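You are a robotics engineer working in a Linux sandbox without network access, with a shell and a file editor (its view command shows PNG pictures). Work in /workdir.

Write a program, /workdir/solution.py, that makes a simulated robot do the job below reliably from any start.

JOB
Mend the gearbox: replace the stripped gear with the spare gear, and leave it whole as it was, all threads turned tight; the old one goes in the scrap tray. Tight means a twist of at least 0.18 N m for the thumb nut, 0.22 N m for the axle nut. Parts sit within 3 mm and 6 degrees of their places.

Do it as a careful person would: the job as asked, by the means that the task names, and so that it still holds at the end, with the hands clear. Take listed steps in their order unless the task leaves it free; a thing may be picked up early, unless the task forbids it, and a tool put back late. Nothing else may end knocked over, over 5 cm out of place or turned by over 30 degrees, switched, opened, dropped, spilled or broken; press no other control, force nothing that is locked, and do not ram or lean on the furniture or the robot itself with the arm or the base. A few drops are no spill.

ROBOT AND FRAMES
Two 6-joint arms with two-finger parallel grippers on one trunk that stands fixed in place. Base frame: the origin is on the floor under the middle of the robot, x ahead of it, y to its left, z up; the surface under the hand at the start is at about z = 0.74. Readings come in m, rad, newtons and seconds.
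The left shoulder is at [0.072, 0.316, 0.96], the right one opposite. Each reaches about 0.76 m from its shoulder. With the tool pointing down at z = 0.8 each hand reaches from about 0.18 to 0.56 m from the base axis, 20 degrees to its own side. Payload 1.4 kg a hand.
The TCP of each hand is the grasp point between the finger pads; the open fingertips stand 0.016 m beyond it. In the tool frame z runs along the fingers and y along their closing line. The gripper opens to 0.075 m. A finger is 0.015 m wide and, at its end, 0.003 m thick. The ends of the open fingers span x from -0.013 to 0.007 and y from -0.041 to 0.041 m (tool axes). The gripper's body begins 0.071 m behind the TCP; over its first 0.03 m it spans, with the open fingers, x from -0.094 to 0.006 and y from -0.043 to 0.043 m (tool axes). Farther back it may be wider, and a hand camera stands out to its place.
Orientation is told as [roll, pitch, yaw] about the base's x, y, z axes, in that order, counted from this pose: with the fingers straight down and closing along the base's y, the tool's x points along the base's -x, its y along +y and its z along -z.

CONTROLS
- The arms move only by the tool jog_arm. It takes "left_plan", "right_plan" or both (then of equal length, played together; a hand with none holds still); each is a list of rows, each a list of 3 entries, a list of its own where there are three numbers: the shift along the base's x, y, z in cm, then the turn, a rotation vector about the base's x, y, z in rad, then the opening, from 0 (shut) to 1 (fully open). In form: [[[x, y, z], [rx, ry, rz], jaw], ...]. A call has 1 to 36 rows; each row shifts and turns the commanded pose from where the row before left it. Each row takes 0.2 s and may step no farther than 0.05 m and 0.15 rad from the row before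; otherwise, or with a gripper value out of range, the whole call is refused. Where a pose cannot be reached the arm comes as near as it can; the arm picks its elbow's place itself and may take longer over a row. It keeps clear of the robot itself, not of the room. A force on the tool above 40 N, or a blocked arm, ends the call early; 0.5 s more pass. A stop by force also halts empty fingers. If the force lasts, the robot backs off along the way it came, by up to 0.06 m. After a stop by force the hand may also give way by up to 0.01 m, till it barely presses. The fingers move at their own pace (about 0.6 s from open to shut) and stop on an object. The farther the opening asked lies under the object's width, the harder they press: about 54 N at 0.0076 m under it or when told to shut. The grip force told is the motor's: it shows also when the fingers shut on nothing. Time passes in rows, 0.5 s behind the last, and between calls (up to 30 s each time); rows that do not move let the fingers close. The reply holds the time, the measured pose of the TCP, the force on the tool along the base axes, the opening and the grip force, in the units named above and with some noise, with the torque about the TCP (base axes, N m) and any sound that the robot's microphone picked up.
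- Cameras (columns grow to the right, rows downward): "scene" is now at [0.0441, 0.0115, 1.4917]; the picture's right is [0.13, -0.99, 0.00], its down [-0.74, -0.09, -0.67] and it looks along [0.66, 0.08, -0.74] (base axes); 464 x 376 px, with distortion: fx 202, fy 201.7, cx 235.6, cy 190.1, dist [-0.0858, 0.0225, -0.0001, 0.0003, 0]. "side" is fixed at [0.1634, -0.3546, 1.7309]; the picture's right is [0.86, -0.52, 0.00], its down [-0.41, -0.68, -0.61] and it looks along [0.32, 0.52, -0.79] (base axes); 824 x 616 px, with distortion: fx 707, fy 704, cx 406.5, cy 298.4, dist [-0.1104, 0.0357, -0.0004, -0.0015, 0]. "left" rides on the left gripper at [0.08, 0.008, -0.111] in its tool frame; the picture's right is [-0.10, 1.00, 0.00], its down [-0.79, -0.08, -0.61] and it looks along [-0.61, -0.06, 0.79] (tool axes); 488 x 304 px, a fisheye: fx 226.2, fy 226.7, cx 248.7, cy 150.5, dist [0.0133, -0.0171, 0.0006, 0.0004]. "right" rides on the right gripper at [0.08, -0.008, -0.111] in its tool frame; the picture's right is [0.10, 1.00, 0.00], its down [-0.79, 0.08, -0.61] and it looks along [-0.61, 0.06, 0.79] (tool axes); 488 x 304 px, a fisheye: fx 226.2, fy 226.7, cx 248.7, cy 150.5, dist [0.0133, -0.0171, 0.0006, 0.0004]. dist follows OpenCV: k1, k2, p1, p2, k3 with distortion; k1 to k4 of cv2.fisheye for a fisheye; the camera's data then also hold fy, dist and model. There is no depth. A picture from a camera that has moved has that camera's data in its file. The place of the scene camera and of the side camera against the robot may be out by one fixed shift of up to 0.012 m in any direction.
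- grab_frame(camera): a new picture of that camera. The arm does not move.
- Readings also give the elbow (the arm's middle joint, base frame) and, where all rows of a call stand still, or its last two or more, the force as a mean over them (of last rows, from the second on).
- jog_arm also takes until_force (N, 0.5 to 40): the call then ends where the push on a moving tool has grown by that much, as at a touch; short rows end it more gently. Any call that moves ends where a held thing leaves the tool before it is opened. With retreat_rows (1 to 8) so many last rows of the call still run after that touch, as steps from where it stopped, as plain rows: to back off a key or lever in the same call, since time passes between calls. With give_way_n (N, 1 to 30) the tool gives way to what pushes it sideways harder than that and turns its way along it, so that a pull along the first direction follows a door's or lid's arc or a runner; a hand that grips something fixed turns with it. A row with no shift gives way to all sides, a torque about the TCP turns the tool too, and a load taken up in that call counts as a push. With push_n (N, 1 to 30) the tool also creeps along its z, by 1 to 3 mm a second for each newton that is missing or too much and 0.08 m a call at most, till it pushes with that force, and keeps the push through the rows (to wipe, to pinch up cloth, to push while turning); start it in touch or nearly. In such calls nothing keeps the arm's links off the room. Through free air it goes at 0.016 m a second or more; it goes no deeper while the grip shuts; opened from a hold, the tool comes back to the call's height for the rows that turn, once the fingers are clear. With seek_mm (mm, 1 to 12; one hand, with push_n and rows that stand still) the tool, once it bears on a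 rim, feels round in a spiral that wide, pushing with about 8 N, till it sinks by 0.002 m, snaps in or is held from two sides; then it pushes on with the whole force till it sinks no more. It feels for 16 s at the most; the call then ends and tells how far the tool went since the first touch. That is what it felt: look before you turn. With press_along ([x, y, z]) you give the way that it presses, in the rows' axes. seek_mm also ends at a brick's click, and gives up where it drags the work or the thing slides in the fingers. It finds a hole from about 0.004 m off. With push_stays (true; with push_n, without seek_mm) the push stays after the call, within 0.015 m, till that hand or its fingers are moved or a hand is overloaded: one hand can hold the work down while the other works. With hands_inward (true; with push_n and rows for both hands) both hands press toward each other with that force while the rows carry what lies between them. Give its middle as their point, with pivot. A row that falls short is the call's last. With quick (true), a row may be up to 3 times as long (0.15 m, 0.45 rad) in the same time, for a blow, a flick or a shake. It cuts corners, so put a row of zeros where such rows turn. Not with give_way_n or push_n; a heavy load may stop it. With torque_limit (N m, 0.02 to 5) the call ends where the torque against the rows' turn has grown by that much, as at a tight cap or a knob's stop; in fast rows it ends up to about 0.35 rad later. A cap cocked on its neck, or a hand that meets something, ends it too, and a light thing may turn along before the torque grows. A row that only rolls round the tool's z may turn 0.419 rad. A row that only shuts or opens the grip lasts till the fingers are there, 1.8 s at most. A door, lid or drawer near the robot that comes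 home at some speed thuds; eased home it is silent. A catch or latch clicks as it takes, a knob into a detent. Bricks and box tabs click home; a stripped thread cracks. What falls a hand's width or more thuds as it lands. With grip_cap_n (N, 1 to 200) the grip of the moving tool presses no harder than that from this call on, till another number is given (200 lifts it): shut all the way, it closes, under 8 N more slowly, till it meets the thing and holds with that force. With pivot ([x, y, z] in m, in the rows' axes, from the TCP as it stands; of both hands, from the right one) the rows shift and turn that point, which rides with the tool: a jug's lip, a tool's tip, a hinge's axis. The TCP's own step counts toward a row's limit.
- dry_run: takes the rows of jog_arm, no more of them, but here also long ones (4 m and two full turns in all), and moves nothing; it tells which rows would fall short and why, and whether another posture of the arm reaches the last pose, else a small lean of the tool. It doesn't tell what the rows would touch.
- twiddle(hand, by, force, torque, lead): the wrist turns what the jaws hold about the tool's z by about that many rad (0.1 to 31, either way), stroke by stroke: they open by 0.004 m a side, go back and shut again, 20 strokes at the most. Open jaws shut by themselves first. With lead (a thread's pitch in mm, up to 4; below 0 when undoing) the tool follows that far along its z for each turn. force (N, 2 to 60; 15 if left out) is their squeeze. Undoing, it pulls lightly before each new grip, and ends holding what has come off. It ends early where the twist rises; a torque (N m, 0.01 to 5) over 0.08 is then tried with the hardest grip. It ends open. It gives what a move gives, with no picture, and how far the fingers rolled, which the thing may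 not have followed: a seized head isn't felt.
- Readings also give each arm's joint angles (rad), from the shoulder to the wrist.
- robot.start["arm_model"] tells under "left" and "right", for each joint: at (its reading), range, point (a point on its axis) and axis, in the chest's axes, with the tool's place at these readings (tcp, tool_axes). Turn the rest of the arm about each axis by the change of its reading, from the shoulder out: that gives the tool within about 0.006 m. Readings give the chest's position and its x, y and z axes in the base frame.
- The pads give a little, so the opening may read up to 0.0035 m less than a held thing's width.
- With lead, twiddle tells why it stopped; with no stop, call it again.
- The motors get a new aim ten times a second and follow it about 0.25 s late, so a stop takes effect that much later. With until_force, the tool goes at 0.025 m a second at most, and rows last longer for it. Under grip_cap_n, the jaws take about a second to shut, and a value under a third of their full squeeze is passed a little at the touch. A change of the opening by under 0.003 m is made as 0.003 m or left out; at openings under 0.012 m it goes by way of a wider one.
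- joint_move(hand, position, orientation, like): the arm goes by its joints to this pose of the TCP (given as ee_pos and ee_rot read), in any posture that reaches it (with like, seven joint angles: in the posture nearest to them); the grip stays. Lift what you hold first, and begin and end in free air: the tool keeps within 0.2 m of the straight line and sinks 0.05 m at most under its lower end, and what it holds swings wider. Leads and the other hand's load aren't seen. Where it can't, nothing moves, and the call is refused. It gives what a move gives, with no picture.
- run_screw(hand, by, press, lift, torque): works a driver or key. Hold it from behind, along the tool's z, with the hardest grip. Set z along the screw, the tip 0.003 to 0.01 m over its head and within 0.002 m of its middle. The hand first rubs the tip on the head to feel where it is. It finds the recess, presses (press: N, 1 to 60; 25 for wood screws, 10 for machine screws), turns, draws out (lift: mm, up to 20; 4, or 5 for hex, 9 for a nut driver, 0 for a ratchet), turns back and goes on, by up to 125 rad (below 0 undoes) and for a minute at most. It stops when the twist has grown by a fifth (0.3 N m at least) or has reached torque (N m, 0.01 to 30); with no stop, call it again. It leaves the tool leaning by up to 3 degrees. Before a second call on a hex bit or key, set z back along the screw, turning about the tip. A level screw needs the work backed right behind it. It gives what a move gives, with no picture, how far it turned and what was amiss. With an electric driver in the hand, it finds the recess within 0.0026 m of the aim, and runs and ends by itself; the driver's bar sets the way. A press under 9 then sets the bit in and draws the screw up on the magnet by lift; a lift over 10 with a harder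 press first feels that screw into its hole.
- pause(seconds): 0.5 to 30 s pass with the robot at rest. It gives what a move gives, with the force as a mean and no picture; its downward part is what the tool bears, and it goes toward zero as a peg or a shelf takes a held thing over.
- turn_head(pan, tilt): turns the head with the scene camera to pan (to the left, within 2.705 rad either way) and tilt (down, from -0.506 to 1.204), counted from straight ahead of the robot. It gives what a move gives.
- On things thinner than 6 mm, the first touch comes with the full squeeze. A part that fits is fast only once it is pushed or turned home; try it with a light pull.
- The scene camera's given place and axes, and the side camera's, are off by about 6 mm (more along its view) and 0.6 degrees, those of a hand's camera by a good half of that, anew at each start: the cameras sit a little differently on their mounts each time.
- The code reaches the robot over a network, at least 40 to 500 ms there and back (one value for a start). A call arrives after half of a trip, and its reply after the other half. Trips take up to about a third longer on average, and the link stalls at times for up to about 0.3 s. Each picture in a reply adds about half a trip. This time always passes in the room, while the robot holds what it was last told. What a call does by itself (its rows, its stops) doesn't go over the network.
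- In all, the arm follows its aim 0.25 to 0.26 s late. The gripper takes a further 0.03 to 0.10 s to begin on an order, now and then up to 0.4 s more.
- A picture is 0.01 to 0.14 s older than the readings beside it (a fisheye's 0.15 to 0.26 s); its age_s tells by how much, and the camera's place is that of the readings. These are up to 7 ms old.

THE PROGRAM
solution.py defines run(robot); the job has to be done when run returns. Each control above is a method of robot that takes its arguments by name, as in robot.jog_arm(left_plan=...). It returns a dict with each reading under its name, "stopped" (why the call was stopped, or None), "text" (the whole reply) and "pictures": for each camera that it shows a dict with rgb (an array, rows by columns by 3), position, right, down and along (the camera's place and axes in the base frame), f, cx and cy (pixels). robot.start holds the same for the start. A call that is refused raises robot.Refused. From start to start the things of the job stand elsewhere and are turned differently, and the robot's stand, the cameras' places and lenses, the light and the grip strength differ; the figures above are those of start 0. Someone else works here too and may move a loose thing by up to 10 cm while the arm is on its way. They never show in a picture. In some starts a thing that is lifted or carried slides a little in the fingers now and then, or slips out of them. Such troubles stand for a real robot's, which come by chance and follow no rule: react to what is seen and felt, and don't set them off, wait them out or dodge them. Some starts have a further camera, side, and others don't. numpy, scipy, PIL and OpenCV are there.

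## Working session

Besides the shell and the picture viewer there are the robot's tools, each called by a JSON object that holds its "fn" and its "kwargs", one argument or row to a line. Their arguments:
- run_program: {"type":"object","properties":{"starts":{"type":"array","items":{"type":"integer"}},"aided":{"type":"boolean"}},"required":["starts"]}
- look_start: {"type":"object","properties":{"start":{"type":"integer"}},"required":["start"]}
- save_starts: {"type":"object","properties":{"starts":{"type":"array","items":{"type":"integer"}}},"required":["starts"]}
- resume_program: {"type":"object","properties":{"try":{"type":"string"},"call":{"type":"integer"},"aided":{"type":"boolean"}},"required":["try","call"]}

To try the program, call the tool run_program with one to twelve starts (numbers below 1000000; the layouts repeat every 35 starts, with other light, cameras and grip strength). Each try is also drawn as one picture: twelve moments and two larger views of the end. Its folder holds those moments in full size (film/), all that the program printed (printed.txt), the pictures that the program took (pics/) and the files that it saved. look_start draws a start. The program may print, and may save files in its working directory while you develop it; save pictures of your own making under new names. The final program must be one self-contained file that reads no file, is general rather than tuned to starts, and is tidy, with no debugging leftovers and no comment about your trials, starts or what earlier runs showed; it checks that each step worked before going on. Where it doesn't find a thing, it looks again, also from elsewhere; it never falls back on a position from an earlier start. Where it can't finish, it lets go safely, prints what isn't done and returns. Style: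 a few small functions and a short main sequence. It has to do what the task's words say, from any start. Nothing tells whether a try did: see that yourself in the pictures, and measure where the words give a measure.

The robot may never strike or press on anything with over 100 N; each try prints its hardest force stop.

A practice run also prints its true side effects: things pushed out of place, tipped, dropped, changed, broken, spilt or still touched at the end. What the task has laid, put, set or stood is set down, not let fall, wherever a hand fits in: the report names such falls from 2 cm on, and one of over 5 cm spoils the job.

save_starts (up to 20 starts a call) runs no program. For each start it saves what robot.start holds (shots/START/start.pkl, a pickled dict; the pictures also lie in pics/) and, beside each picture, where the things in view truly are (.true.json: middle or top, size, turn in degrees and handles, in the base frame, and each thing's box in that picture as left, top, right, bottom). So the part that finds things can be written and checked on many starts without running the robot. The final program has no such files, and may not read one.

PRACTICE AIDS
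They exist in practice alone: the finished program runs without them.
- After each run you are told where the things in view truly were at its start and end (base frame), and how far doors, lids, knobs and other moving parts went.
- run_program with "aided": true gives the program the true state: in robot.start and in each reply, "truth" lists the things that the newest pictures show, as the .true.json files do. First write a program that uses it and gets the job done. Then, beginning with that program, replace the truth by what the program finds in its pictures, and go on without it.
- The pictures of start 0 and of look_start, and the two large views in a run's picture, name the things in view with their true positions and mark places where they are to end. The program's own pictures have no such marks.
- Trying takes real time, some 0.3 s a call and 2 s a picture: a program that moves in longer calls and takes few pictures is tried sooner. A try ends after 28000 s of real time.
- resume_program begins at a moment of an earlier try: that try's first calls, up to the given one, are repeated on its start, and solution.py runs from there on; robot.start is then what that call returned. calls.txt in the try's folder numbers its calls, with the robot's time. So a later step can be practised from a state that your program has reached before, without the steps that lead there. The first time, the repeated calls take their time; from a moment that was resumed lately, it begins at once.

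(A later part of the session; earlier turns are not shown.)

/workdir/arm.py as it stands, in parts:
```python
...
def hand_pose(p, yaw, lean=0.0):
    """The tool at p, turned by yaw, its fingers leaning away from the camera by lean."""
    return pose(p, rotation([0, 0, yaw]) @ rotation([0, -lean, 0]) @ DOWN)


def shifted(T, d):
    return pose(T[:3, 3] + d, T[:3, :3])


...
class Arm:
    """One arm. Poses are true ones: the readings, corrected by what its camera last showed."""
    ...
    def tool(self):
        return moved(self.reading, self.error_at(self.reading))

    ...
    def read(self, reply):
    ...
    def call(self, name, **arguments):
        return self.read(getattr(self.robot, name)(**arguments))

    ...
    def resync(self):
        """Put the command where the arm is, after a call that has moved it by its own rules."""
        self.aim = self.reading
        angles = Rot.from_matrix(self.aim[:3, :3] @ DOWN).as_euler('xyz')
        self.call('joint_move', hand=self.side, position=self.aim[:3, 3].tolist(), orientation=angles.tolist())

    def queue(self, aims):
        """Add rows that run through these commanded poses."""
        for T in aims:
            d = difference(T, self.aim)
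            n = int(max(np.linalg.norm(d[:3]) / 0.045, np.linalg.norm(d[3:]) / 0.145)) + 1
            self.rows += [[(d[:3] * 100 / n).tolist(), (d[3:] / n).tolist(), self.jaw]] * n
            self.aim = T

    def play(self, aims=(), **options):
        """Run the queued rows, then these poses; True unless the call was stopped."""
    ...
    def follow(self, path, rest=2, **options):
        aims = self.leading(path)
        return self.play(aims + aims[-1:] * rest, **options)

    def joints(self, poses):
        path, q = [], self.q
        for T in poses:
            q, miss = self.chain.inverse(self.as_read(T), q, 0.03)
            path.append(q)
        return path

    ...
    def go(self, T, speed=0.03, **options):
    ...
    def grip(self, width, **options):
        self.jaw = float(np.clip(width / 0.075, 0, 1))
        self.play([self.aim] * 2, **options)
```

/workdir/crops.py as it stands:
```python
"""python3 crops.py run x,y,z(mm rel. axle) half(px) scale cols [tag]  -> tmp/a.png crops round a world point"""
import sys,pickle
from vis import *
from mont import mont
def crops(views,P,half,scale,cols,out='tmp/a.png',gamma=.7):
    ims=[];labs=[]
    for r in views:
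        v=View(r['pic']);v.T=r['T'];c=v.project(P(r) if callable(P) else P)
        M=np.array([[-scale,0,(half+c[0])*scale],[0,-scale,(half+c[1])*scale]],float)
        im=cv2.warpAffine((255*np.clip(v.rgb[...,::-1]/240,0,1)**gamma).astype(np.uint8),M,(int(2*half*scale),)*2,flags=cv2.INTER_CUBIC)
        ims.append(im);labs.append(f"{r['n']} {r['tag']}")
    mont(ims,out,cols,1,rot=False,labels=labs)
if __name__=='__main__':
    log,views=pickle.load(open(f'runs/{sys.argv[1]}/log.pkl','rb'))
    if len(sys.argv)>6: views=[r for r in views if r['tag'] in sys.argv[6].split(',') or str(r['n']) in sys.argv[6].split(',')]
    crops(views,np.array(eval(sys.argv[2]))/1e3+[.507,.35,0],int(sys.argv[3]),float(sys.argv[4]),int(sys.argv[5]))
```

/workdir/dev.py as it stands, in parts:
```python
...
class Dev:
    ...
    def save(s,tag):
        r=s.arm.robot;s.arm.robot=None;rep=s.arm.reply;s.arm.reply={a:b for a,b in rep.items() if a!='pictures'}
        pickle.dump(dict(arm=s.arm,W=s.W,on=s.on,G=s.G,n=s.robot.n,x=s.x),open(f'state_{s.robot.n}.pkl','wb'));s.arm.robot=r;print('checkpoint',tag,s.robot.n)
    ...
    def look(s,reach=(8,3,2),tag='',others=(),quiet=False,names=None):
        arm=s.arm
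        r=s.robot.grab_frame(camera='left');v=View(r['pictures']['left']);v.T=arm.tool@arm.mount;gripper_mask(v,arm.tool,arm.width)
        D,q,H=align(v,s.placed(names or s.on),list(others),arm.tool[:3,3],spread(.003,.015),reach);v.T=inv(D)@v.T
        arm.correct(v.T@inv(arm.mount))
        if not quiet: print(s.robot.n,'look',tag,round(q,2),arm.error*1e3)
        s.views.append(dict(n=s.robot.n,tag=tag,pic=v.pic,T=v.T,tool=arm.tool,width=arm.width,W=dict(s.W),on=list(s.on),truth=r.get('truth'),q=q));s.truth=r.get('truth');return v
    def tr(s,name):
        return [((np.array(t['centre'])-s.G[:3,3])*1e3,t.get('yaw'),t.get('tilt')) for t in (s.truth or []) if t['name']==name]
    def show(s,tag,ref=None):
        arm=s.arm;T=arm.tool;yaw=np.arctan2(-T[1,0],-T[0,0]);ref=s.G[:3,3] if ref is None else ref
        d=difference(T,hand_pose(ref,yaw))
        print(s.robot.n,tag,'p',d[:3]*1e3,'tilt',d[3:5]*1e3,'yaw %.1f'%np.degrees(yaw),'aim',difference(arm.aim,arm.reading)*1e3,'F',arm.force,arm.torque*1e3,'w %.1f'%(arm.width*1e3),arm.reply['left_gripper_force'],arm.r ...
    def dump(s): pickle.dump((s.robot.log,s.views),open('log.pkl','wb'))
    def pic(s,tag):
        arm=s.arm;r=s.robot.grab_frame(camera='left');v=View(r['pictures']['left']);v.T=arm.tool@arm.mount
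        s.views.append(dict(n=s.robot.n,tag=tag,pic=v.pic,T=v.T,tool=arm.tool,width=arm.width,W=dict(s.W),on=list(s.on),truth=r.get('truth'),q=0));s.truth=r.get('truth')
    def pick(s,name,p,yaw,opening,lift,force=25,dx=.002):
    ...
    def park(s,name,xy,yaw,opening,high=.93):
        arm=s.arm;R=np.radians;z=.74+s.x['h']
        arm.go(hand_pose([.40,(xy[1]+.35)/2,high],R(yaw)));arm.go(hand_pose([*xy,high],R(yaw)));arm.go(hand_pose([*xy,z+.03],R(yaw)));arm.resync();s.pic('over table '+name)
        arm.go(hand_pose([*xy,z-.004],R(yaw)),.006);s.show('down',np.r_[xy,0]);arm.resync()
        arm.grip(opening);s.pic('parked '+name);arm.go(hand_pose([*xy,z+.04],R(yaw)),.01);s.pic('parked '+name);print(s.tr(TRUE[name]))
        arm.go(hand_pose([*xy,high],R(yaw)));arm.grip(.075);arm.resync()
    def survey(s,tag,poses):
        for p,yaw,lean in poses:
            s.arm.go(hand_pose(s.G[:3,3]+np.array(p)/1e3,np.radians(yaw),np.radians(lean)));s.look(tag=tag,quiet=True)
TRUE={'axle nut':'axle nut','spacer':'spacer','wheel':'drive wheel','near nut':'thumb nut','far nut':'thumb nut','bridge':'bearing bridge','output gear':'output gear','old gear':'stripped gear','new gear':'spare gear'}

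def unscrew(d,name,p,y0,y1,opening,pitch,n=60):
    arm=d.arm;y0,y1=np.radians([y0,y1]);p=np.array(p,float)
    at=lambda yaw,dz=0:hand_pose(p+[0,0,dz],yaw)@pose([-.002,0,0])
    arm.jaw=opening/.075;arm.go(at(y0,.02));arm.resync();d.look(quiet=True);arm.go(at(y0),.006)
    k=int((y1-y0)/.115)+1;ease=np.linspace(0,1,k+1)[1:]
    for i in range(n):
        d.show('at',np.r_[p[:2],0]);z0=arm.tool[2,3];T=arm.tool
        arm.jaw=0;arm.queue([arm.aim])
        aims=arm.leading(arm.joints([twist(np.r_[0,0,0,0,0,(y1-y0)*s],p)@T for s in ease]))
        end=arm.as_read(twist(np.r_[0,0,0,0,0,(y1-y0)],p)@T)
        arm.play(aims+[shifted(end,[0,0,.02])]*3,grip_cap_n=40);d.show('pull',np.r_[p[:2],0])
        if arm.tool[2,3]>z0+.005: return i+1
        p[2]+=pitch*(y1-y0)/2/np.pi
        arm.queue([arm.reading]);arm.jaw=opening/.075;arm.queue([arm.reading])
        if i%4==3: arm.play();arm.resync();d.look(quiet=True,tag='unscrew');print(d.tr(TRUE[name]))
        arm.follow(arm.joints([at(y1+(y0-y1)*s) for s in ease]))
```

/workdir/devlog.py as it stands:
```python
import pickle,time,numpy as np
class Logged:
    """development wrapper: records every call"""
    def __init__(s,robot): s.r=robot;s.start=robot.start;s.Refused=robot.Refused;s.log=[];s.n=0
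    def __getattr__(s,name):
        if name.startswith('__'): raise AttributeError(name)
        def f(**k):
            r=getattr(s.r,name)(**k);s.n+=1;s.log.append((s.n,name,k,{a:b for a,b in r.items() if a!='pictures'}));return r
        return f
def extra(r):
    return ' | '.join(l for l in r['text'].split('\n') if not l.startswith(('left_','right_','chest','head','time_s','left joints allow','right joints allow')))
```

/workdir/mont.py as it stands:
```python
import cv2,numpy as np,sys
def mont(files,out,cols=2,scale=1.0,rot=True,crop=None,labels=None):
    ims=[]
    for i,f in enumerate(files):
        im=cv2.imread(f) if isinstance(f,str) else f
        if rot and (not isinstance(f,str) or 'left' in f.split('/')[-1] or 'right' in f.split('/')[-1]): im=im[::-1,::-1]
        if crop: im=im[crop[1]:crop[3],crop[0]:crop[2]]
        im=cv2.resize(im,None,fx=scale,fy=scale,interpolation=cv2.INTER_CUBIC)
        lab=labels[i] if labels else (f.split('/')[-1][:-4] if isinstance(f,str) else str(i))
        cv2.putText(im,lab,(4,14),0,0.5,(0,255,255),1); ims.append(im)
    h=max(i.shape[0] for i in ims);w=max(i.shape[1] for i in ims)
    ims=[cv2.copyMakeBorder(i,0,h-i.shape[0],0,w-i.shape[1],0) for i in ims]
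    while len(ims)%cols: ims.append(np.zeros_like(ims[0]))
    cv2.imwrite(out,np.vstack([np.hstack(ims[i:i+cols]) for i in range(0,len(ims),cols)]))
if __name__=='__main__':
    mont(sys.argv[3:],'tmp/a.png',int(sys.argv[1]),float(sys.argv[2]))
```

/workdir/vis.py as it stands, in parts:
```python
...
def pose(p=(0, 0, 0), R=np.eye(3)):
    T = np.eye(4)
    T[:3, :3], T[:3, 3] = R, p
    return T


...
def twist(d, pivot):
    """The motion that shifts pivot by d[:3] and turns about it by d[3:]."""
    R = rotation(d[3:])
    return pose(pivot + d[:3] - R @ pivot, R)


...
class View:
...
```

```bash
cd /workdir
python3 - <<'EOF'
s=open('dev.py').read()
a=s.index("def unscrew")
s=s[:a]+'''def unscrew(d,name,p,y0,y1,opening,pitch,n=60):
    arm=d.arm;y0,y1=np.radians([y0,y1]);p=np.array(p,float);bias=np.zeros(3)
    at=lambda yaw,dz=0:hand_pose(p+[0,0,dz],yaw)@pose([-.002,0,0])
    arm.jaw=opening/.075;arm.go(at(y0,.02));arm.resync();d.look(quiet=True);arm.go(at(y0),.006)
    k=int((y1-y0)/.115)+1;ease=np.linspace(0,1,k+1)[1:]
    for i in range(n):
        z0=arm.tool[2,3];T=arm.tool;e=at(y0)[:3,3]-T[:3,3]
        if i: bias+=.7*e
        arm.jaw=0;arm.queue([arm.aim])
        turn=[twist(np.r_[0,0,0,0,0,(y1-y0)*s],p)@shifted(T,e*[s,s,0]) for s in ease]
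        arm.follow(arm.joints(turn+[shifted(turn[-1],[0,0,z]) for z in(.004,.008)]),grip_cap_n=40)
        print(d.robot.n,'e',e*1e3,'rise %.1f'%((arm.tool[2,3]-z0)*1e3),arm.force,arm.torque*1e3)
        if arm.tool[2,3]>z0+.005: return i+1
        p[2]+=pitch*(y1-y0)/2/np.pi
        arm.queue([arm.reading]);arm.jaw=opening/.075;arm.queue([arm.reading])
        if i%4==3: arm.play();arm.resync();d.look(quiet=True,tag='unscrew');print(d.tr(TRUE[name]))
        arm.follow(arm.joints([shifted(at(y1+(y0-y1)*s),bias*s) for s in ease]))
'''
open('dev.py','w').write(s)
EOF
cat > solution.py <<'EOF'
import sys;sys.path.insert(0,'/workdir')
from dev import *
def run(robot):
    d=Dev(robot,'/workdir/runs/014_start0/state_478.pkl');arm=d.arm
    R=np.radians
    try:
        d.on.append('near nut');d.W['near nut']=shifted(d.W['near nut'],[0,0,.006])
        d.pick('near nut',[.507,.237,.840],0,.045,.025)
        d.park('near nut',[.38,.15],0,.045,high=.87)
        d.survey('nonear',[((-50,-113,860),0,0),((0,-113,850),90,0),((0,-80,850),90,0),((20,-113,850),0,30),((-20,-113,850),0,50),((-30,-113,850),0,0),((-60,0,920),0,0),((-20,48,925),60,0)])
        arm.go(hand_pose([.507,.41,.925],R(60)));arm.grip(.04);arm.go(hand_pose([.507,.402,.87],R(60)))
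        d.save('over far')
        print('strokes',unscrew(d,'far nut',[.507,.3977,.834],35,115,.040,.001,40))
        d.on.remove('far nut');d.x['h']=.020
        arm.go(shifted(arm.tool,[0,0.002,.025]),.008);d.look(tag='held far');print(d.tr('thumb nut'))
        arm.go(shifted(arm.tool,[0,0.0,.06]));
        d.park('far nut',[.30,.15],0,.045,high=.92)
        d.save('end')
    finally:
        d.dump()
EOF
```

```text
(no output)
```

{"fn": "resume_program", "kwargs": {
  "try": "014_start0",
  "call": 478,
  "aided": true
}}

```text
start 0: the program ran to its end; ended at 1597 s after 143 calls; force stops 0; side effects: none; picture: runs/015_start0/film.png
truly, at the start (base frame, m): spare gear middle [0.614, 0.213, 0.754], turned -5.0 degrees; output gear middle [0.507, 0.35, 0.827], turned -90.0 degrees; drive wheel middle [0.507, 0.35, 0.854], turned -90.0 degrees; bearing bridge middle [0.507, 0.317, 0.809], turned -90.0 degrees; spacer middle [0.507, 0.35, 0.877], turned -90.0 degrees; thumb nut middle [0.507, 0.398, 0.821], turned -90.0 degrees; thumb nut middle [0.507, 0.237, 0.821], turned -90.0 degrees; axle nut middle [0.507, 0.35, 0.891], turned -90.0 degrees; stripped gear middle [0.507, 0.307, 0.786], turned -90.0 degrees; scrap tray top [0.54, -0.203, 0.744], turned -88.0 degrees; scrap tray middle [0.54, -0.203, 0.754], turned -88.0 degrees
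truly, at the end (base frame, m): spare gear middle [0.614, 0.213, 0.754], turned -5.0 degrees; output gear middle [0.507, 0.35, 0.827], turned -90.0 degrees; drive wheel middle [0.291, 0.357, 0.769], turned 179.0 degrees; bearing bridge middle [0.507, 0.318, 0.809], turned -90.0 degrees; spacer middle [0.399, 0.517, 0.744], turned -180.0 degrees; thumb nut middle [0.294, 0.154, 0.747], turned -66.0 degrees; thumb nut middle [0.376, 0.152, 0.747], turned 86.0 degrees; axle nut middle [0.345, 0.345, 0.749], turned 100.0 degrees; stripped gear middle [0.507, 0.307, 0.786], turned -90.0 degrees; scrap tray top [0.54, -0.203, 0.744], turned -88.0 degrees; scrap tray middle [0.54, -0.203, 0.754], turned -88.0 degrees
3 [ 1.4  0.4 -4.8] [ -10. -250.  -90.]
542 e [-0.5  0.2 -0.2] rise 0.0 [ 0.5  0.  -4.1] [  20. -240.  -80.]
544 e [ 0.2 -0.1  0.2] rise 0.7 [-0.5  0.7 -5.1] [  20. -300.  -90.]
[(array([  0.,  48., 823.]), 179.0, 0), (array([-131., -198.,  747.]), 86.0, 0)]
549 e [ 0.2 -1.2 -0.4] rise 0.8 [ 0.5  0.4 -4.3] [  40. -240.  -40.]
551 e [-0.6 -0.2  0.6] rise 0.8 [ 1.3  0.8 -5.3] [  20. -310.  -30.]
553 e [0.8 1.8 1.1] rise 1.5 [ 0.4  1.3 -5. ] [  20. -300.  -40.]
555 e [ 0.8 -1.6 -0.8] rise 1.5 [ 0.5  0.7 -3.5] [  30. -220.  -80.]
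[(array([  0.,  48., 824.]), 137.0, 0), (array([-131., -198.,  747.]), 86.0, 0)]
560 e [ 0.5 -0.2 -0.2] rise 1.4 [ 0.1  0.3 -4.3] [  50. -360. -100.]
562 e [-1.3  0.1  0.1] rise 1.3 [ 0.3  1.1 -4.3] [  50. -400.  -70.]
564 e [-0.4 -0.6  0.4] rise 1.0 [ 0.6  0.1 -3.8] [  50. -270.  -40.]
566 e [ 0.8 -0.5  0.4] rise 0.9 [-0.6  0.3 -4. ] [  10. -320.  -60.]
[(array([  0.,  48., 825.]), 94.0, 0), (array([-131., -198.,  747.]), 86.0, 0)]
571 e [0.7 0.1 0.6] rise 1.0 [ 1.1  0.9 -4. ] [  20. -310.  -20.]
573 e [-1.1  0.3 -0.6] rise 1.2 [ 1.2  0.2 -5.3] [  60. -270.  -70.]
575 e [ 0.8 -0.1 -0.1] rise 1.1 [ 0.5  0.7 -5.2] [  10. -280.  -60.]
577 e [-0.6  0.5  0.3] rise 0.9 [ 0.6 -0.1 -4.6] [  60. -290.  -60.]
[(array([  0.,  48., 826.]), 52.0, 0), (array([-131., -198.,  747.]), 86.0, 0)]
582 e [ 0.4  0.2 -0.5] rise 1.3 [ 0.2  0.7 -5.6] [  40. -270.  -80.]
584 e [ 1.2 -0.3  0.3] rise 1.4 [-1.3  0.7 -5.4] [  60. -280.  -50.]
586 e [ 0.2 -0.2  0. ] rise 1.5 [ 0.1 -0.3 -3.4] [  30. -240.  -30.]
588 e [-0.3  0.6 -0.5] rise 1.5 [-0.5  0.7 -4.6] [  20. -300.  -70.]
[(array([  0.,  48., 827.]), 9.0, 0), (array([-131., -198.,  747.]), 86.0, 0)]
593 e [-0.4  0.   0.4] rise 1.0 [ 0.2 -0.2 -5.4] [  10. -270.  -90.]
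595 e [-1.  -0.3 -0.8] rise 1.6 [ 0.2  0.7 -4.8] [  60. -200.  -60.]
597 e [-0.4  0.3 -0.3] rise 0.7 [-0.4 -0.6 -4.7] [  70. -270.  -90.]
599 e [ 0.7 -0.8  0.8] rise 3.5 [-0.2 -0.3 -2.2] [-10. -10. -50.]
[(array([  0.,  48., 827.]), -33.0, 0), (array([-131., -198.,  747.]), 86.0, 0)]
604 e [ 0.4  0.4 -0.3] rise 6.7 [ 0.1  0.8 -1.2] [  0. -30. -60.]
strokes 29
606 look held far 0.64 [ -2.1  -1.8  -0.1  26.8 -27.4 -19.7]
[(array([  2.,  48., 856.]), 48.0, 3), (array([-131., -198.,  747.]), 86.0, 0)]
613 down p [ -5.9   2.1 767.1] tilt [13.2 22.6] yaw -0.2 aim [  0.3   0.2 -21.   11.3 -12.4   5.2] F [ 0.3  1.3 14.6] [-60.  70. -20.] w 25.5 32.0  
[(array([-213., -196.,  747.]), -66.0, 0), (array([-131., -198.,  747.]), 86.0, 0)]
checkpoint end 621
```

```bash
cd /workdir; cat > solution.py <<'EOF'
import sys;sys.path.insert(0,'/workdir')
from dev import *
def run(robot):
    d=Dev(robot,'/workdir/runs/015_start0/state_621.pkl');arm=d.arm
    R=np.radians
    class S: start=pickle.load(open('/workdir/shots/0/start.pkl','rb'))
    right=Arm(S,'right');right.robot=d.robot
    def rpic(tag):
        r=d.robot.grab_frame(camera='right');v=View(r['pictures']['right']);v.T=right.tool@right.mount
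        d.views.append(dict(n=d.robot.n,tag=tag,pic=v.pic,T=v.T,tool=arm.tool,width=arm.width,W=dict(d.W),on=list(d.on),truth=r.get('truth'),q=0))
    def inspect(tag,yaws,z=.95,y=.02):
        for yaw,lean in yaws:
            arm.go(hand_pose([.38,y,z],R(yaw),R(lean)));rpic('R '+tag);d.pic('hand '+tag)
    try:
        right.go(hand_pose([.38,-.2,.86],R(90)));right.go(hand_pose([.38,-.10,.84],R(90),R(55)));rpic('R')
        arm.go(hand_pose([.38,.12,.92],0));inspect('empty',[(0,0),(-90,0)],.87,.05)
        arm.go(hand_pose([.42,.25,.92],0))
        d.survey('nonuts',[((-50,0,920),0,0),((-60,48,880),0,20),((-60,-30,870),0,30),((0,-60,920),-90,0)])
        d.pick('bridge',[.507,.317,.821],-90,.062,.098,force=40,dx=.002)
        d.save('bridge held')
        arm.go(hand_pose([.40,.25,.93],R(-90)));arm.go(hand_pose([.40,.15,.93],R(0)));inspect('bridge',[(0,0)],.93,.02)
        d.park('bridge',[.40,.06],0,.062,high=.93)
        arm.go(hand_pose([.42,.25,.92],0))
        d.survey('nobridge',[((-50,0,920),0,0),((-60,48,880),0,20),((-60,-30,870),0,30),((-40,-60,840),0,0),((-20,-70,850),0,0),((0,-70,850),0,0),((-20,-70,850),0,40),((-20,-100,850),0,30),((0,-70,860),90,0),((0,-50,880),90,0),((0,-70,880),0,0),((0,-60,880),-90,0),((0,-90,860),-90,0),((0,-30,920),-90,0),((0,0,920),-90,0),((-40,0,920),0,0),((0,0,920),90,0)])
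        d.save('end')
    finally:
        d.dump()
EOF
```

```text
(no output)
```

{"fn": "resume_program", "kwargs": {
  "try": "015_start0",
  "call": 621,
  "aided": true
}}

```text
start 0: the program ran to its end; ended at 1754 s after 84 calls; force stops 0; side effects: none; picture: runs/016_start0/film.png
truly, at the start (base frame, m): spare gear middle [0.614, 0.213, 0.754], turned -5.0 degrees; output gear middle [0.507, 0.35, 0.827], turned -90.0 degrees; drive wheel middle [0.507, 0.35, 0.854], turned -90.0 degrees; bearing bridge middle [0.507, 0.317, 0.809], turned -90.0 degrees; spacer middle [0.507, 0.35, 0.877], turned -90.0 degrees; thumb nut middle [0.507, 0.398, 0.821], turned -90.0 degrees; thumb nut middle [0.507, 0.237, 0.821], turned -90.0 degrees; axle nut middle [0.507, 0.35, 0.891], turned -90.0 degrees; stripped gear middle [0.507, 0.307, 0.786], turned -90.0 degrees; scrap tray top [0.54, -0.203, 0.744], turned -88.0 degrees; scrap tray middle [0.54, -0.203, 0.754], turned -88.0 degrees
truly, at the end (base frame, m): spare gear middle [0.614, 0.213, 0.754], turned -5.0 degrees; output gear middle [0.507, 0.35, 0.827], turned -90.0 degrees; drive wheel middle [0.291, 0.357, 0.769], turned 179.0 degrees; bearing bridge middle [0.39, 0.061, 0.745], turned 0.0 degrees; spacer middle [0.399, 0.517, 0.744], turned -180.0 degrees; thumb nut middle [0.294, 0.153, 0.747], turned -67.0 degrees; thumb nut middle [0.376, 0.151, 0.747], turned 81.0 degrees; axle nut middle [0.345, 0.345, 0.749], turned 100.0 degrees; stripped gear middle [0.507, 0.307, 0.786], turned -90.0 degrees; scrap tray top [0.54, -0.203, 0.744], turned -88.0 degrees; scrap tray middle [0.54, -0.203, 0.754], turned -88.0 degrees; leaflet middle [0.844, 0.204, 0.873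], turned -92.0 degrees
644 at bridge p [ -0.5  -3.4 820.9] tilt [0.3 5.9] yaw -90.3 aim [ -2.9   0.  -13.7  17.6  13.    6.8] F [-0.2 -0.9  1.5] [-50.  50. -20.] w 62.6 0.1  
645 nudge p [ -0.4  -1.  821.7] tilt [7.1 5. ] yaw -90.2 aim [ 0.6  1.6  0.3 17.6 -2.2 -1.1] F [ 1.1 -0.4  0.4] [-50.  50.  30.] w 62.6 0.1  
646 nudge p [ -0.7  -2.3 821.3] tilt [1.2 5.9] yaw -90.2 aim [  0.5  -2.5  -0.6 -16.7  -1.3  -0.2] F [ 0.5  1.1 -0.3] [  0. -10. -10.] w 62.6 0.1  
648 grip p [ -0.3  -0.1 820.6] tilt [3.1 3.7] yaw -90.1 aim [  0.3  -2.2  -0.4 -12.6  -1.2  -0.6] F [ 0.7 -0.3  0.2] [100. -10.   0.] w 41.9 32.3  
650 lifted p [ -1.    0.3 911.3] tilt [ 8.  30.5] yaw -90.1 aim [-0.6 -0.3 -0.4 -1.1 12.7  0.1] F [-5.3 -0.2 -3.7] [ 20. -50.   0.] w 41.9 31.9  
[(array([ -1., -33., 900.]), -90.0, 1)]
checkpoint bridge held 651
662 down p [ -3.5   0.8 760.6] tilt [ 7.7 17.7] yaw -0.1 aim [ -2.6  -0.2 -21.4 -10.9   7.9   1.9] F [-0.3  1.1  7.5] [-100.  -30.   40.] w 41.9 32.8  
[(array([-117., -289.,  745.]), 0.0, 0)]
checkpoint end 705
```

```bash
cd /workdir; cat > show.py <<'EOF'
"""python3 show.py run scale cols tags|numbers -> tmp/a.png whole pictures"""
import sys,pickle
from vis import *
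from mont import mont
log,views=pickle.load(open(f'runs/{sys.argv[1]}/log.pkl','rb'))
sel=sys.argv[4].split(',');views=[r for r in views if r['tag'] in sel or str(r['n']) in sel]
mont([(255*np.clip(View(r['pic']).rgb[...,::-1]/240,0,1)**.7).astype(np.uint8) for r in views],'tmp/a.png',int(sys.argv[3]),float(sys.argv[2]),labels=[f"{r['n']} {r['tag']}" for r in views])
EOF
python3 show.py 016_start0 1.6 2 "R empty,R bridge,hand bridge,grip bridge,held bridge"
```

```text
(no output)
```

View /workdir/tmp/a.png

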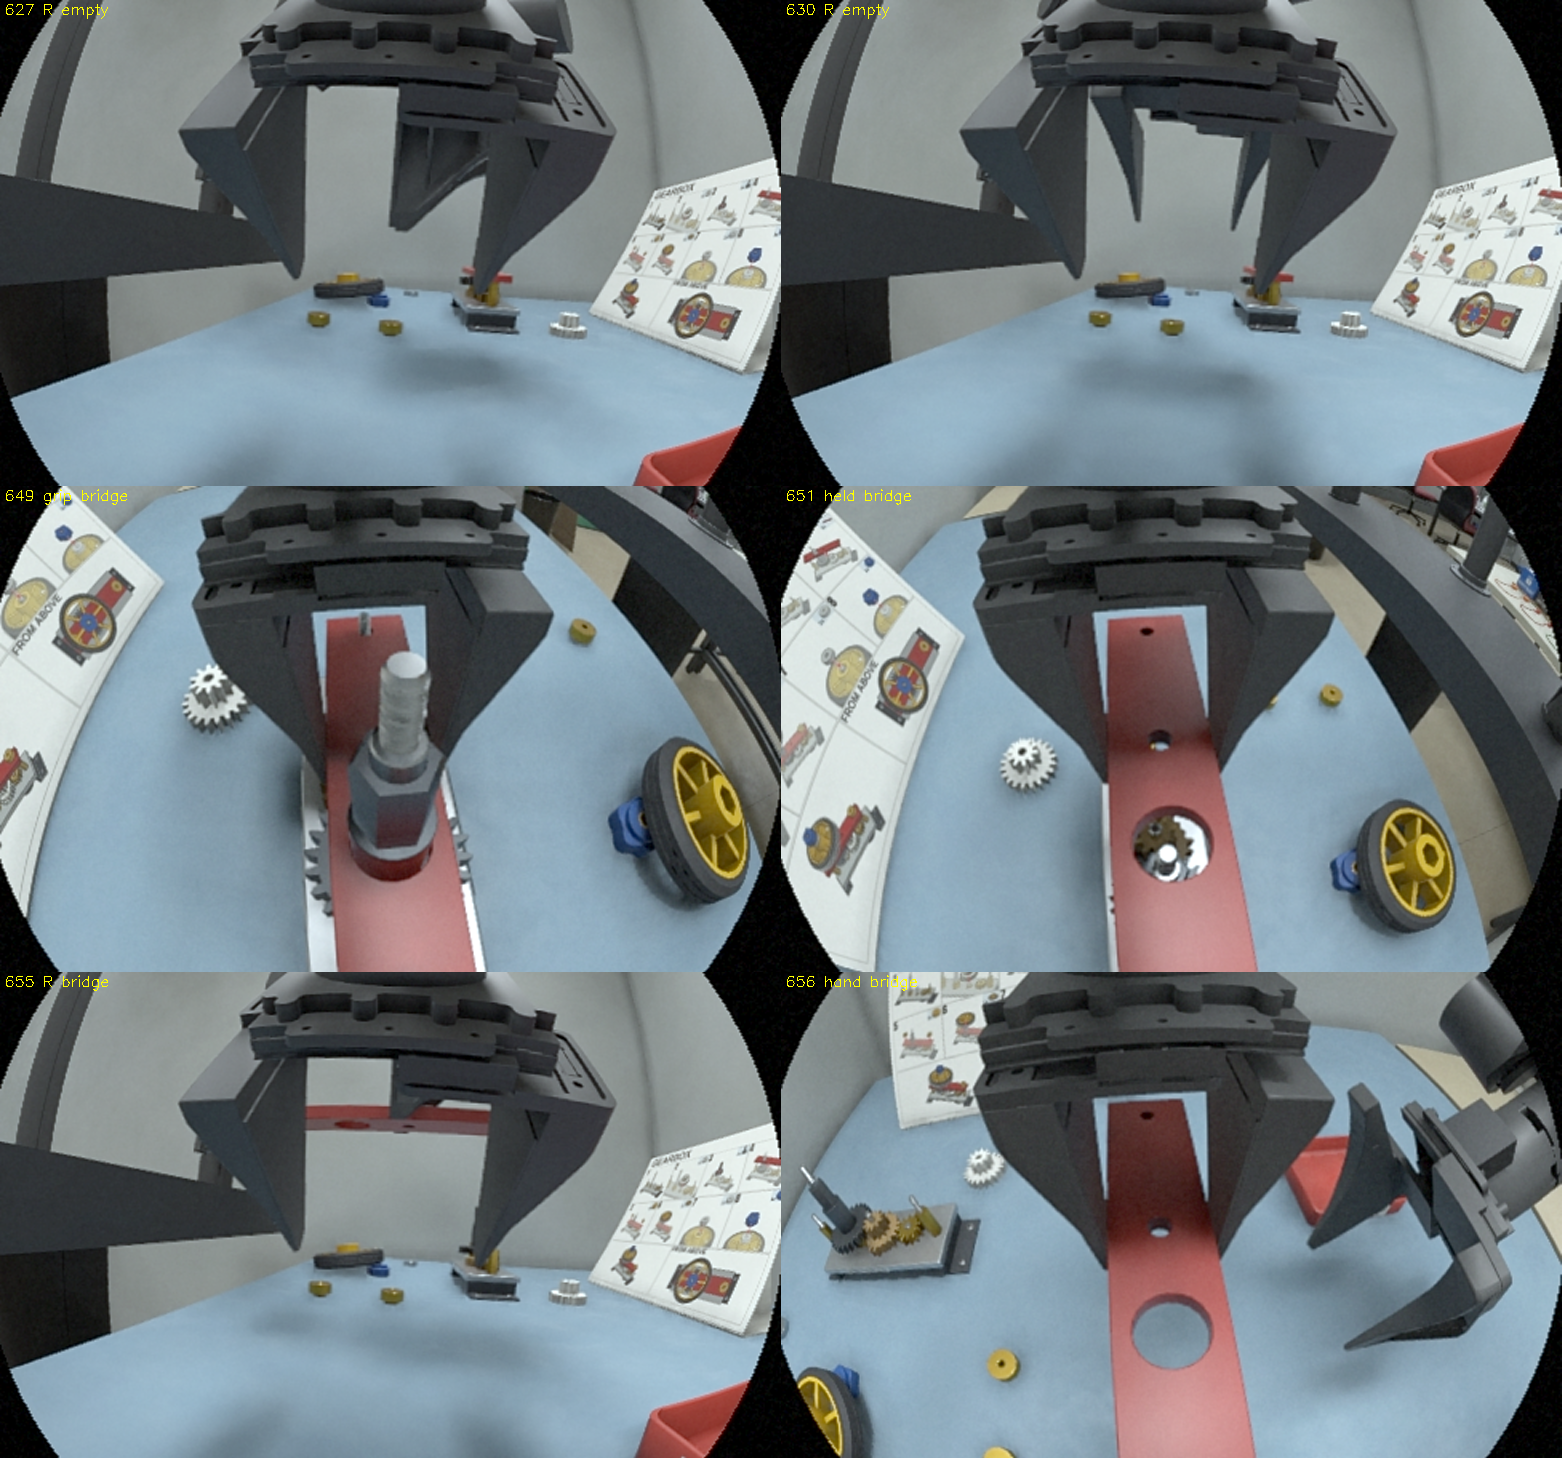

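```bash
cd /workdir; python3 crops.py 016_start0 0,-55,795 80 3.2 3 nobridge; python3 - <<'EOF'
import cv2
im=cv2.imread('/workdir/tmp/a.png');h=im.shape[0]//2
cv2.imwrite('/workdir/tmp/a.png',im[:h]);cv2.imwrite('/workdir/tmp/b.png',im[h:])
EOF
```

```text
(no output)
```

View /workdir/tmp/a.png

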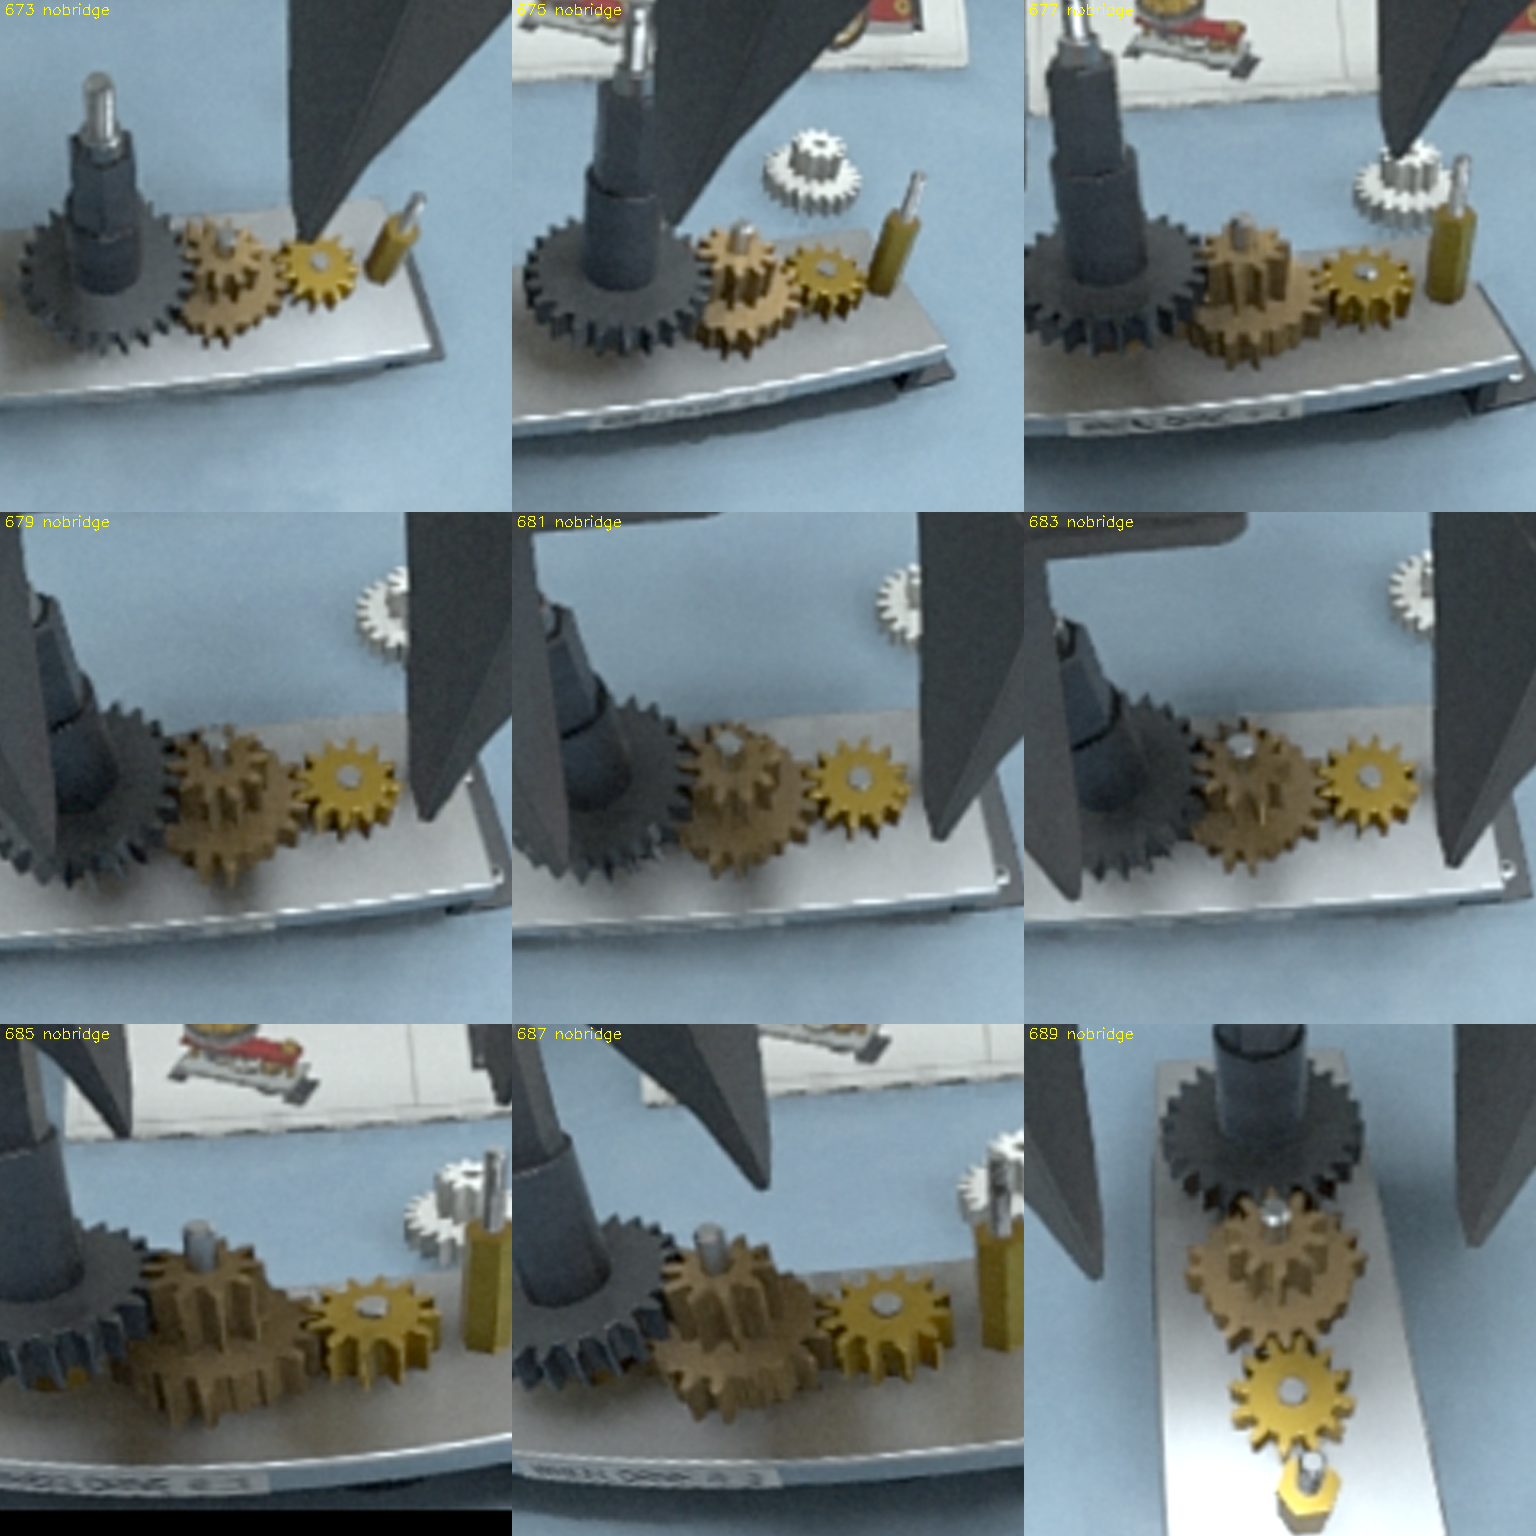

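```bash
cd /workdir; cat > solution.py <<'EOF'
import sys;sys.path.insert(0,'/workdir')
from dev import *
def run(robot):
    d=Dev(robot,'/workdir/runs/016_start0/state_705.pkl');arm=d.arm
    R=np.radians
    class S: start=pickle.load(open('/workdir/shots/0/start.pkl','rb'))
    right=Arm(S,'right');right.robot=d.robot;right.read(robot.start) if 'right_ee_pos' in robot.start else right.call('pause',seconds=.5)
    right.resync()
    def rpic(tag):
        r=d.robot.grab_frame(camera='right');v=View(r['pictures']['right']);v.T=right.tool@right.mount
        d.views.append(dict(n=d.robot.n,tag=tag,pic=v.pic,T=v.T,tool=arm.tool,width=arm.width,W=dict(d.W),on=list(d.on),truth=r.get('truth'),q=0))
    def inspect(tag,z,y):
        for yaw,lean in ((-90,0),(-90,35)):
            arm.go(hand_pose([.38,y,z],R(yaw),R(lean)));rpic('R '+tag);d.pic('hand '+tag)
    try:
        arm.go(hand_pose([.507,.35,.92],R(90)));arm.grip(.045);arm.go(hand_pose([.507,.35,.86],R(90)));
        d.pick('output gear',[.507,.35,.832],90,.045,.115,force=40)
        d.save('output held')
        arm.go(hand_pose([.40,.25,.945],R(45)));arm.go(hand_pose([.38,.10,.92],R(0)));inspect('output',.90,-.02)
        arm.go(hand_pose([.38,.10,.92],R(0)))
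        d.park('output gear',[.41,.25],0,.05,high=.92)
        d.survey('nooutput',[((-50,0,920),0,0),((-60,48,880),0,20),((-50,-10,860),0,30),((-10,-65,850),0,0),((0,-43,860),-90,0),((0,-80,860),-90,0),((0,-43,860),-90,0)])
        d.pick('old gear',[.507,.307,.804],-90,.05,.05,force=40)
        d.save('old held')
        arm.go(hand_pose([.49,.20,.88],R(-90)));arm.go(hand_pose([.38,.10,.88],R(-90)));inspect('old',.87,-.03)
        arm.go(hand_pose([.38,.10,.88],R(0)))
        d.park('old gear',[.50,.0],0,.05,high=.90)
        arm.go(hand_pose([.45,.2,.92],0))
        d.survey('bare',[((-50,0,920),0,0),((-60,48,880),0,20),((-60,-30,870),0,30),((-10,-60,840),0,0),((-20,-65,840),0,40),((-20,-100,850),0,30),((0,-70,860),90,0),((0,-50,850),90,0),((0,-70,860),0,0),((0,-60,850),-90,0),((0,-90,850),-90,0),((0,-43,900),-90,0),((0,0,920),-90,0),((-40,0,920),0,0),((0,0,920),90,0),((0,48,920),90,0),((-30,-60,920),0,0)])
        for p,yaw,lean in (((.56,.213,.84),0,10),((.59,.213,.81),0,10),((.614,.213,.80),0,15),((.65,.213,.81),0,20),((.614,.213,.80),60,0),((.614,.24,.80),90,0),((.614,.213,.81),0,45)):
            arm.go(hand_pose(p,R(yaw),R(lean)));d.pic('spare')
        arm.go(hand_pose([.56,.2,.87],0,.2))
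        d.save('end')
    finally:
        d.dump()
EOF
```

```text
(no output)
```

{"fn": "resume_program", "kwargs": {
  "try": "016_start0",
  "call": 705,
  "aided": true
}}

```text
start 0: the program ran to its end; ended at 1995 s after 135 calls; force stops 0; side effects: none; picture: runs/017_start0/film.png
truly, at the start (base frame, m): spare gear middle [0.614, 0.213, 0.754], turned -5.0 degrees; output gear middle [0.507, 0.35, 0.827], turned -90.0 degrees; drive wheel middle [0.507, 0.35, 0.854], turned -90.0 degrees; bearing bridge middle [0.507, 0.317, 0.809], turned -90.0 degrees; spacer middle [0.507, 0.35, 0.877], turned -90.0 degrees; thumb nut middle [0.507, 0.398, 0.821], turned -90.0 degrees; thumb nut middle [0.507, 0.237, 0.821], turned -90.0 degrees; axle nut middle [0.507, 0.35, 0.891], turned -90.0 degrees; stripped gear middle [0.507, 0.307, 0.786], turned -90.0 degrees; scrap tray top [0.54, -0.203, 0.744], turned -88.0 degrees; scrap tray middle [0.54, -0.203, 0.754], turned -88.0 degrees
truly, at the end (base frame, m): spare gear middle [0.614, 0.213, 0.754], turned -5.0 degrees; output gear middle [0.408, 0.253, 0.779], turned 179.0 degrees; drive wheel middle [0.291, 0.357, 0.769], turned 179.0 degrees; bearing bridge middle [0.39, 0.062, 0.745], turned 1.0 degrees; spacer middle [0.399, 0.517, 0.744], turned -180.0 degrees; thumb nut middle [0.294, 0.153, 0.747], turned -67.0 degrees; thumb nut middle [0.376, 0.151, 0.747], turned 81.0 degrees; axle nut middle [0.345, 0.345, 0.749], turned 100.0 degrees; stripped gear middle [0.48, 0.015, 0.754], turned 0.0 degrees; scrap tray top [0.54, -0.203, 0.744], turned -88.0 degrees; scrap tray middle [0.54, -0.203, 0.754], turned -88.0 degrees; leaflet middle [0.844, 0.204, 0.873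], turned -92.0 degrees
713 at output gear p [ -0.3   3.6 831.4] tilt [-3.3  7.2] yaw 90.4 aim [ -2.8  -0.7 -13.3 -17.5   7.9 -10.6] F [ 0.1 -0.5  0.6] [30. 70. 40.] w 43.7 0.1  
714 nudge p [  0.1   1.6 832.4] tilt [-13.3   5.2] yaw 90.5 aim [  0.6  -2.2   0.4 -15.9  -3.8  -0.4] F [-1.4 -0.2 -0.4] [ 40.   0. -10.] w 43.7 0.2  
716 grip p [  0.4   0.3 831.9] tilt [-19.3   3.3] yaw 90.4 aim [  0.2  -1.4   0.3 -12.5  -1.9  -0.2] F [ 0.  -0.2  0. ] [20.  0.  0.] w 24.8 32.8  
718 lifted p [ -1.2  -0.1 941.3] tilt [-27.1  11. ] yaw 90.2 aim [ -4.5  -1.1  18.    3.1 -20.3   0.5] F [ 4.   0.8 -0.5] [-10. -60.   0.] w 24.8 32.2  
[(array([ -1.,   0., 936.]), -90.0, 0)]
checkpoint output held 719
734 down p [ -0.6   0.2 783.2] tilt [ 1.8 13.5] yaw -0.1 aim [ -4.3  -0.2 -15.5   1.1   6.8  13.9] F [3.3 0.  9. ] [ 20. 280. -30.] w 24.8 32.6  
[(array([-99., -97., 779.]), 179.0, 0)]
760 at old gear p [ -0.5  -0.6 803.7] tilt [2.4 4.3] yaw -89.8 aim [ -3.5   0.3 -14.8 -17.3  16.8   7.2] F [ 0.6 -0.1  1.4] [ 0. 50. 10.] w 49.9 0.1  
761 nudge p [ -0.7  -2.7 802.7] tilt [-8.9  3.5] yaw -89.9 aim [  5.1  -2.4  -0.1 -14.9 -18.7   0.6] F [ 1.3 -0.4  0.7] [ 50.  70. -10.] w 49.9 0.0  
762 nudge p [  0.4  -1.8 802.8] tilt [-4.9 -1.4] yaw -89.8 aim [  4.4   2.1   0.6  14.9 -18.3  -0.6] F [ 0.6  0.  -0.1] [-10.  40. -10.] w 49.9 0.1  
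764 grip p [  0.3  -1.8 802.5] tilt [-3.  -1.1] yaw -89.9 aim [  4.4   2.    0.6  14.8 -18.3  -0.7] F [ 0.5 -0.2  0.1] [-30.  60.  30.] w 27.1 31.8  
766 lifted p [ -0.3  -2.7 849.9] tilt [-1.7  0.3] yaw -89.9 aim [  4.6   0.1  22.   -0.9 -35.6   0.3] F [-0.1 -0.1 -1.9] [-20. -50.   0.] w 27.1 32.0  
[(array([  0., -43., 833.]), -90.0, 0)]
checkpoint old held 767
miss 0.031878091180573755
miss 0.04673172557575028
miss 0.01514999861659671
782 down p [-16.4  10.6 773.5] tilt [-52.5 -65.7] yaw 1.4 aim [  9.7  -3.3 -24.2 -23.9 -28.2 -12.9] F [-0.1  1.5  5.8] [210. 190.  40.] w 27.1 32.7  
miss 0.01738319050727034
[(array([ -27., -335.,  754.]), 0.0, 0)]
miss 0.026419248969502394
miss 0.005188387420108187
miss 0.005460948988756674
miss 0.011407774694401547
miss 0.019021270902934727
miss 0.009962772128219092
checkpoint end 840
```

```bash
cd /workdir; python3 show.py 017_start0 1.6 2 "R output,R old,grip output gear,held output gear,grip old gear,held old gear"; cp tmp/a.png tmp/b.png; python3 crops.py 017_start0 0,-35,800 80 2.5 4 bare
```

```text
(no output)
```

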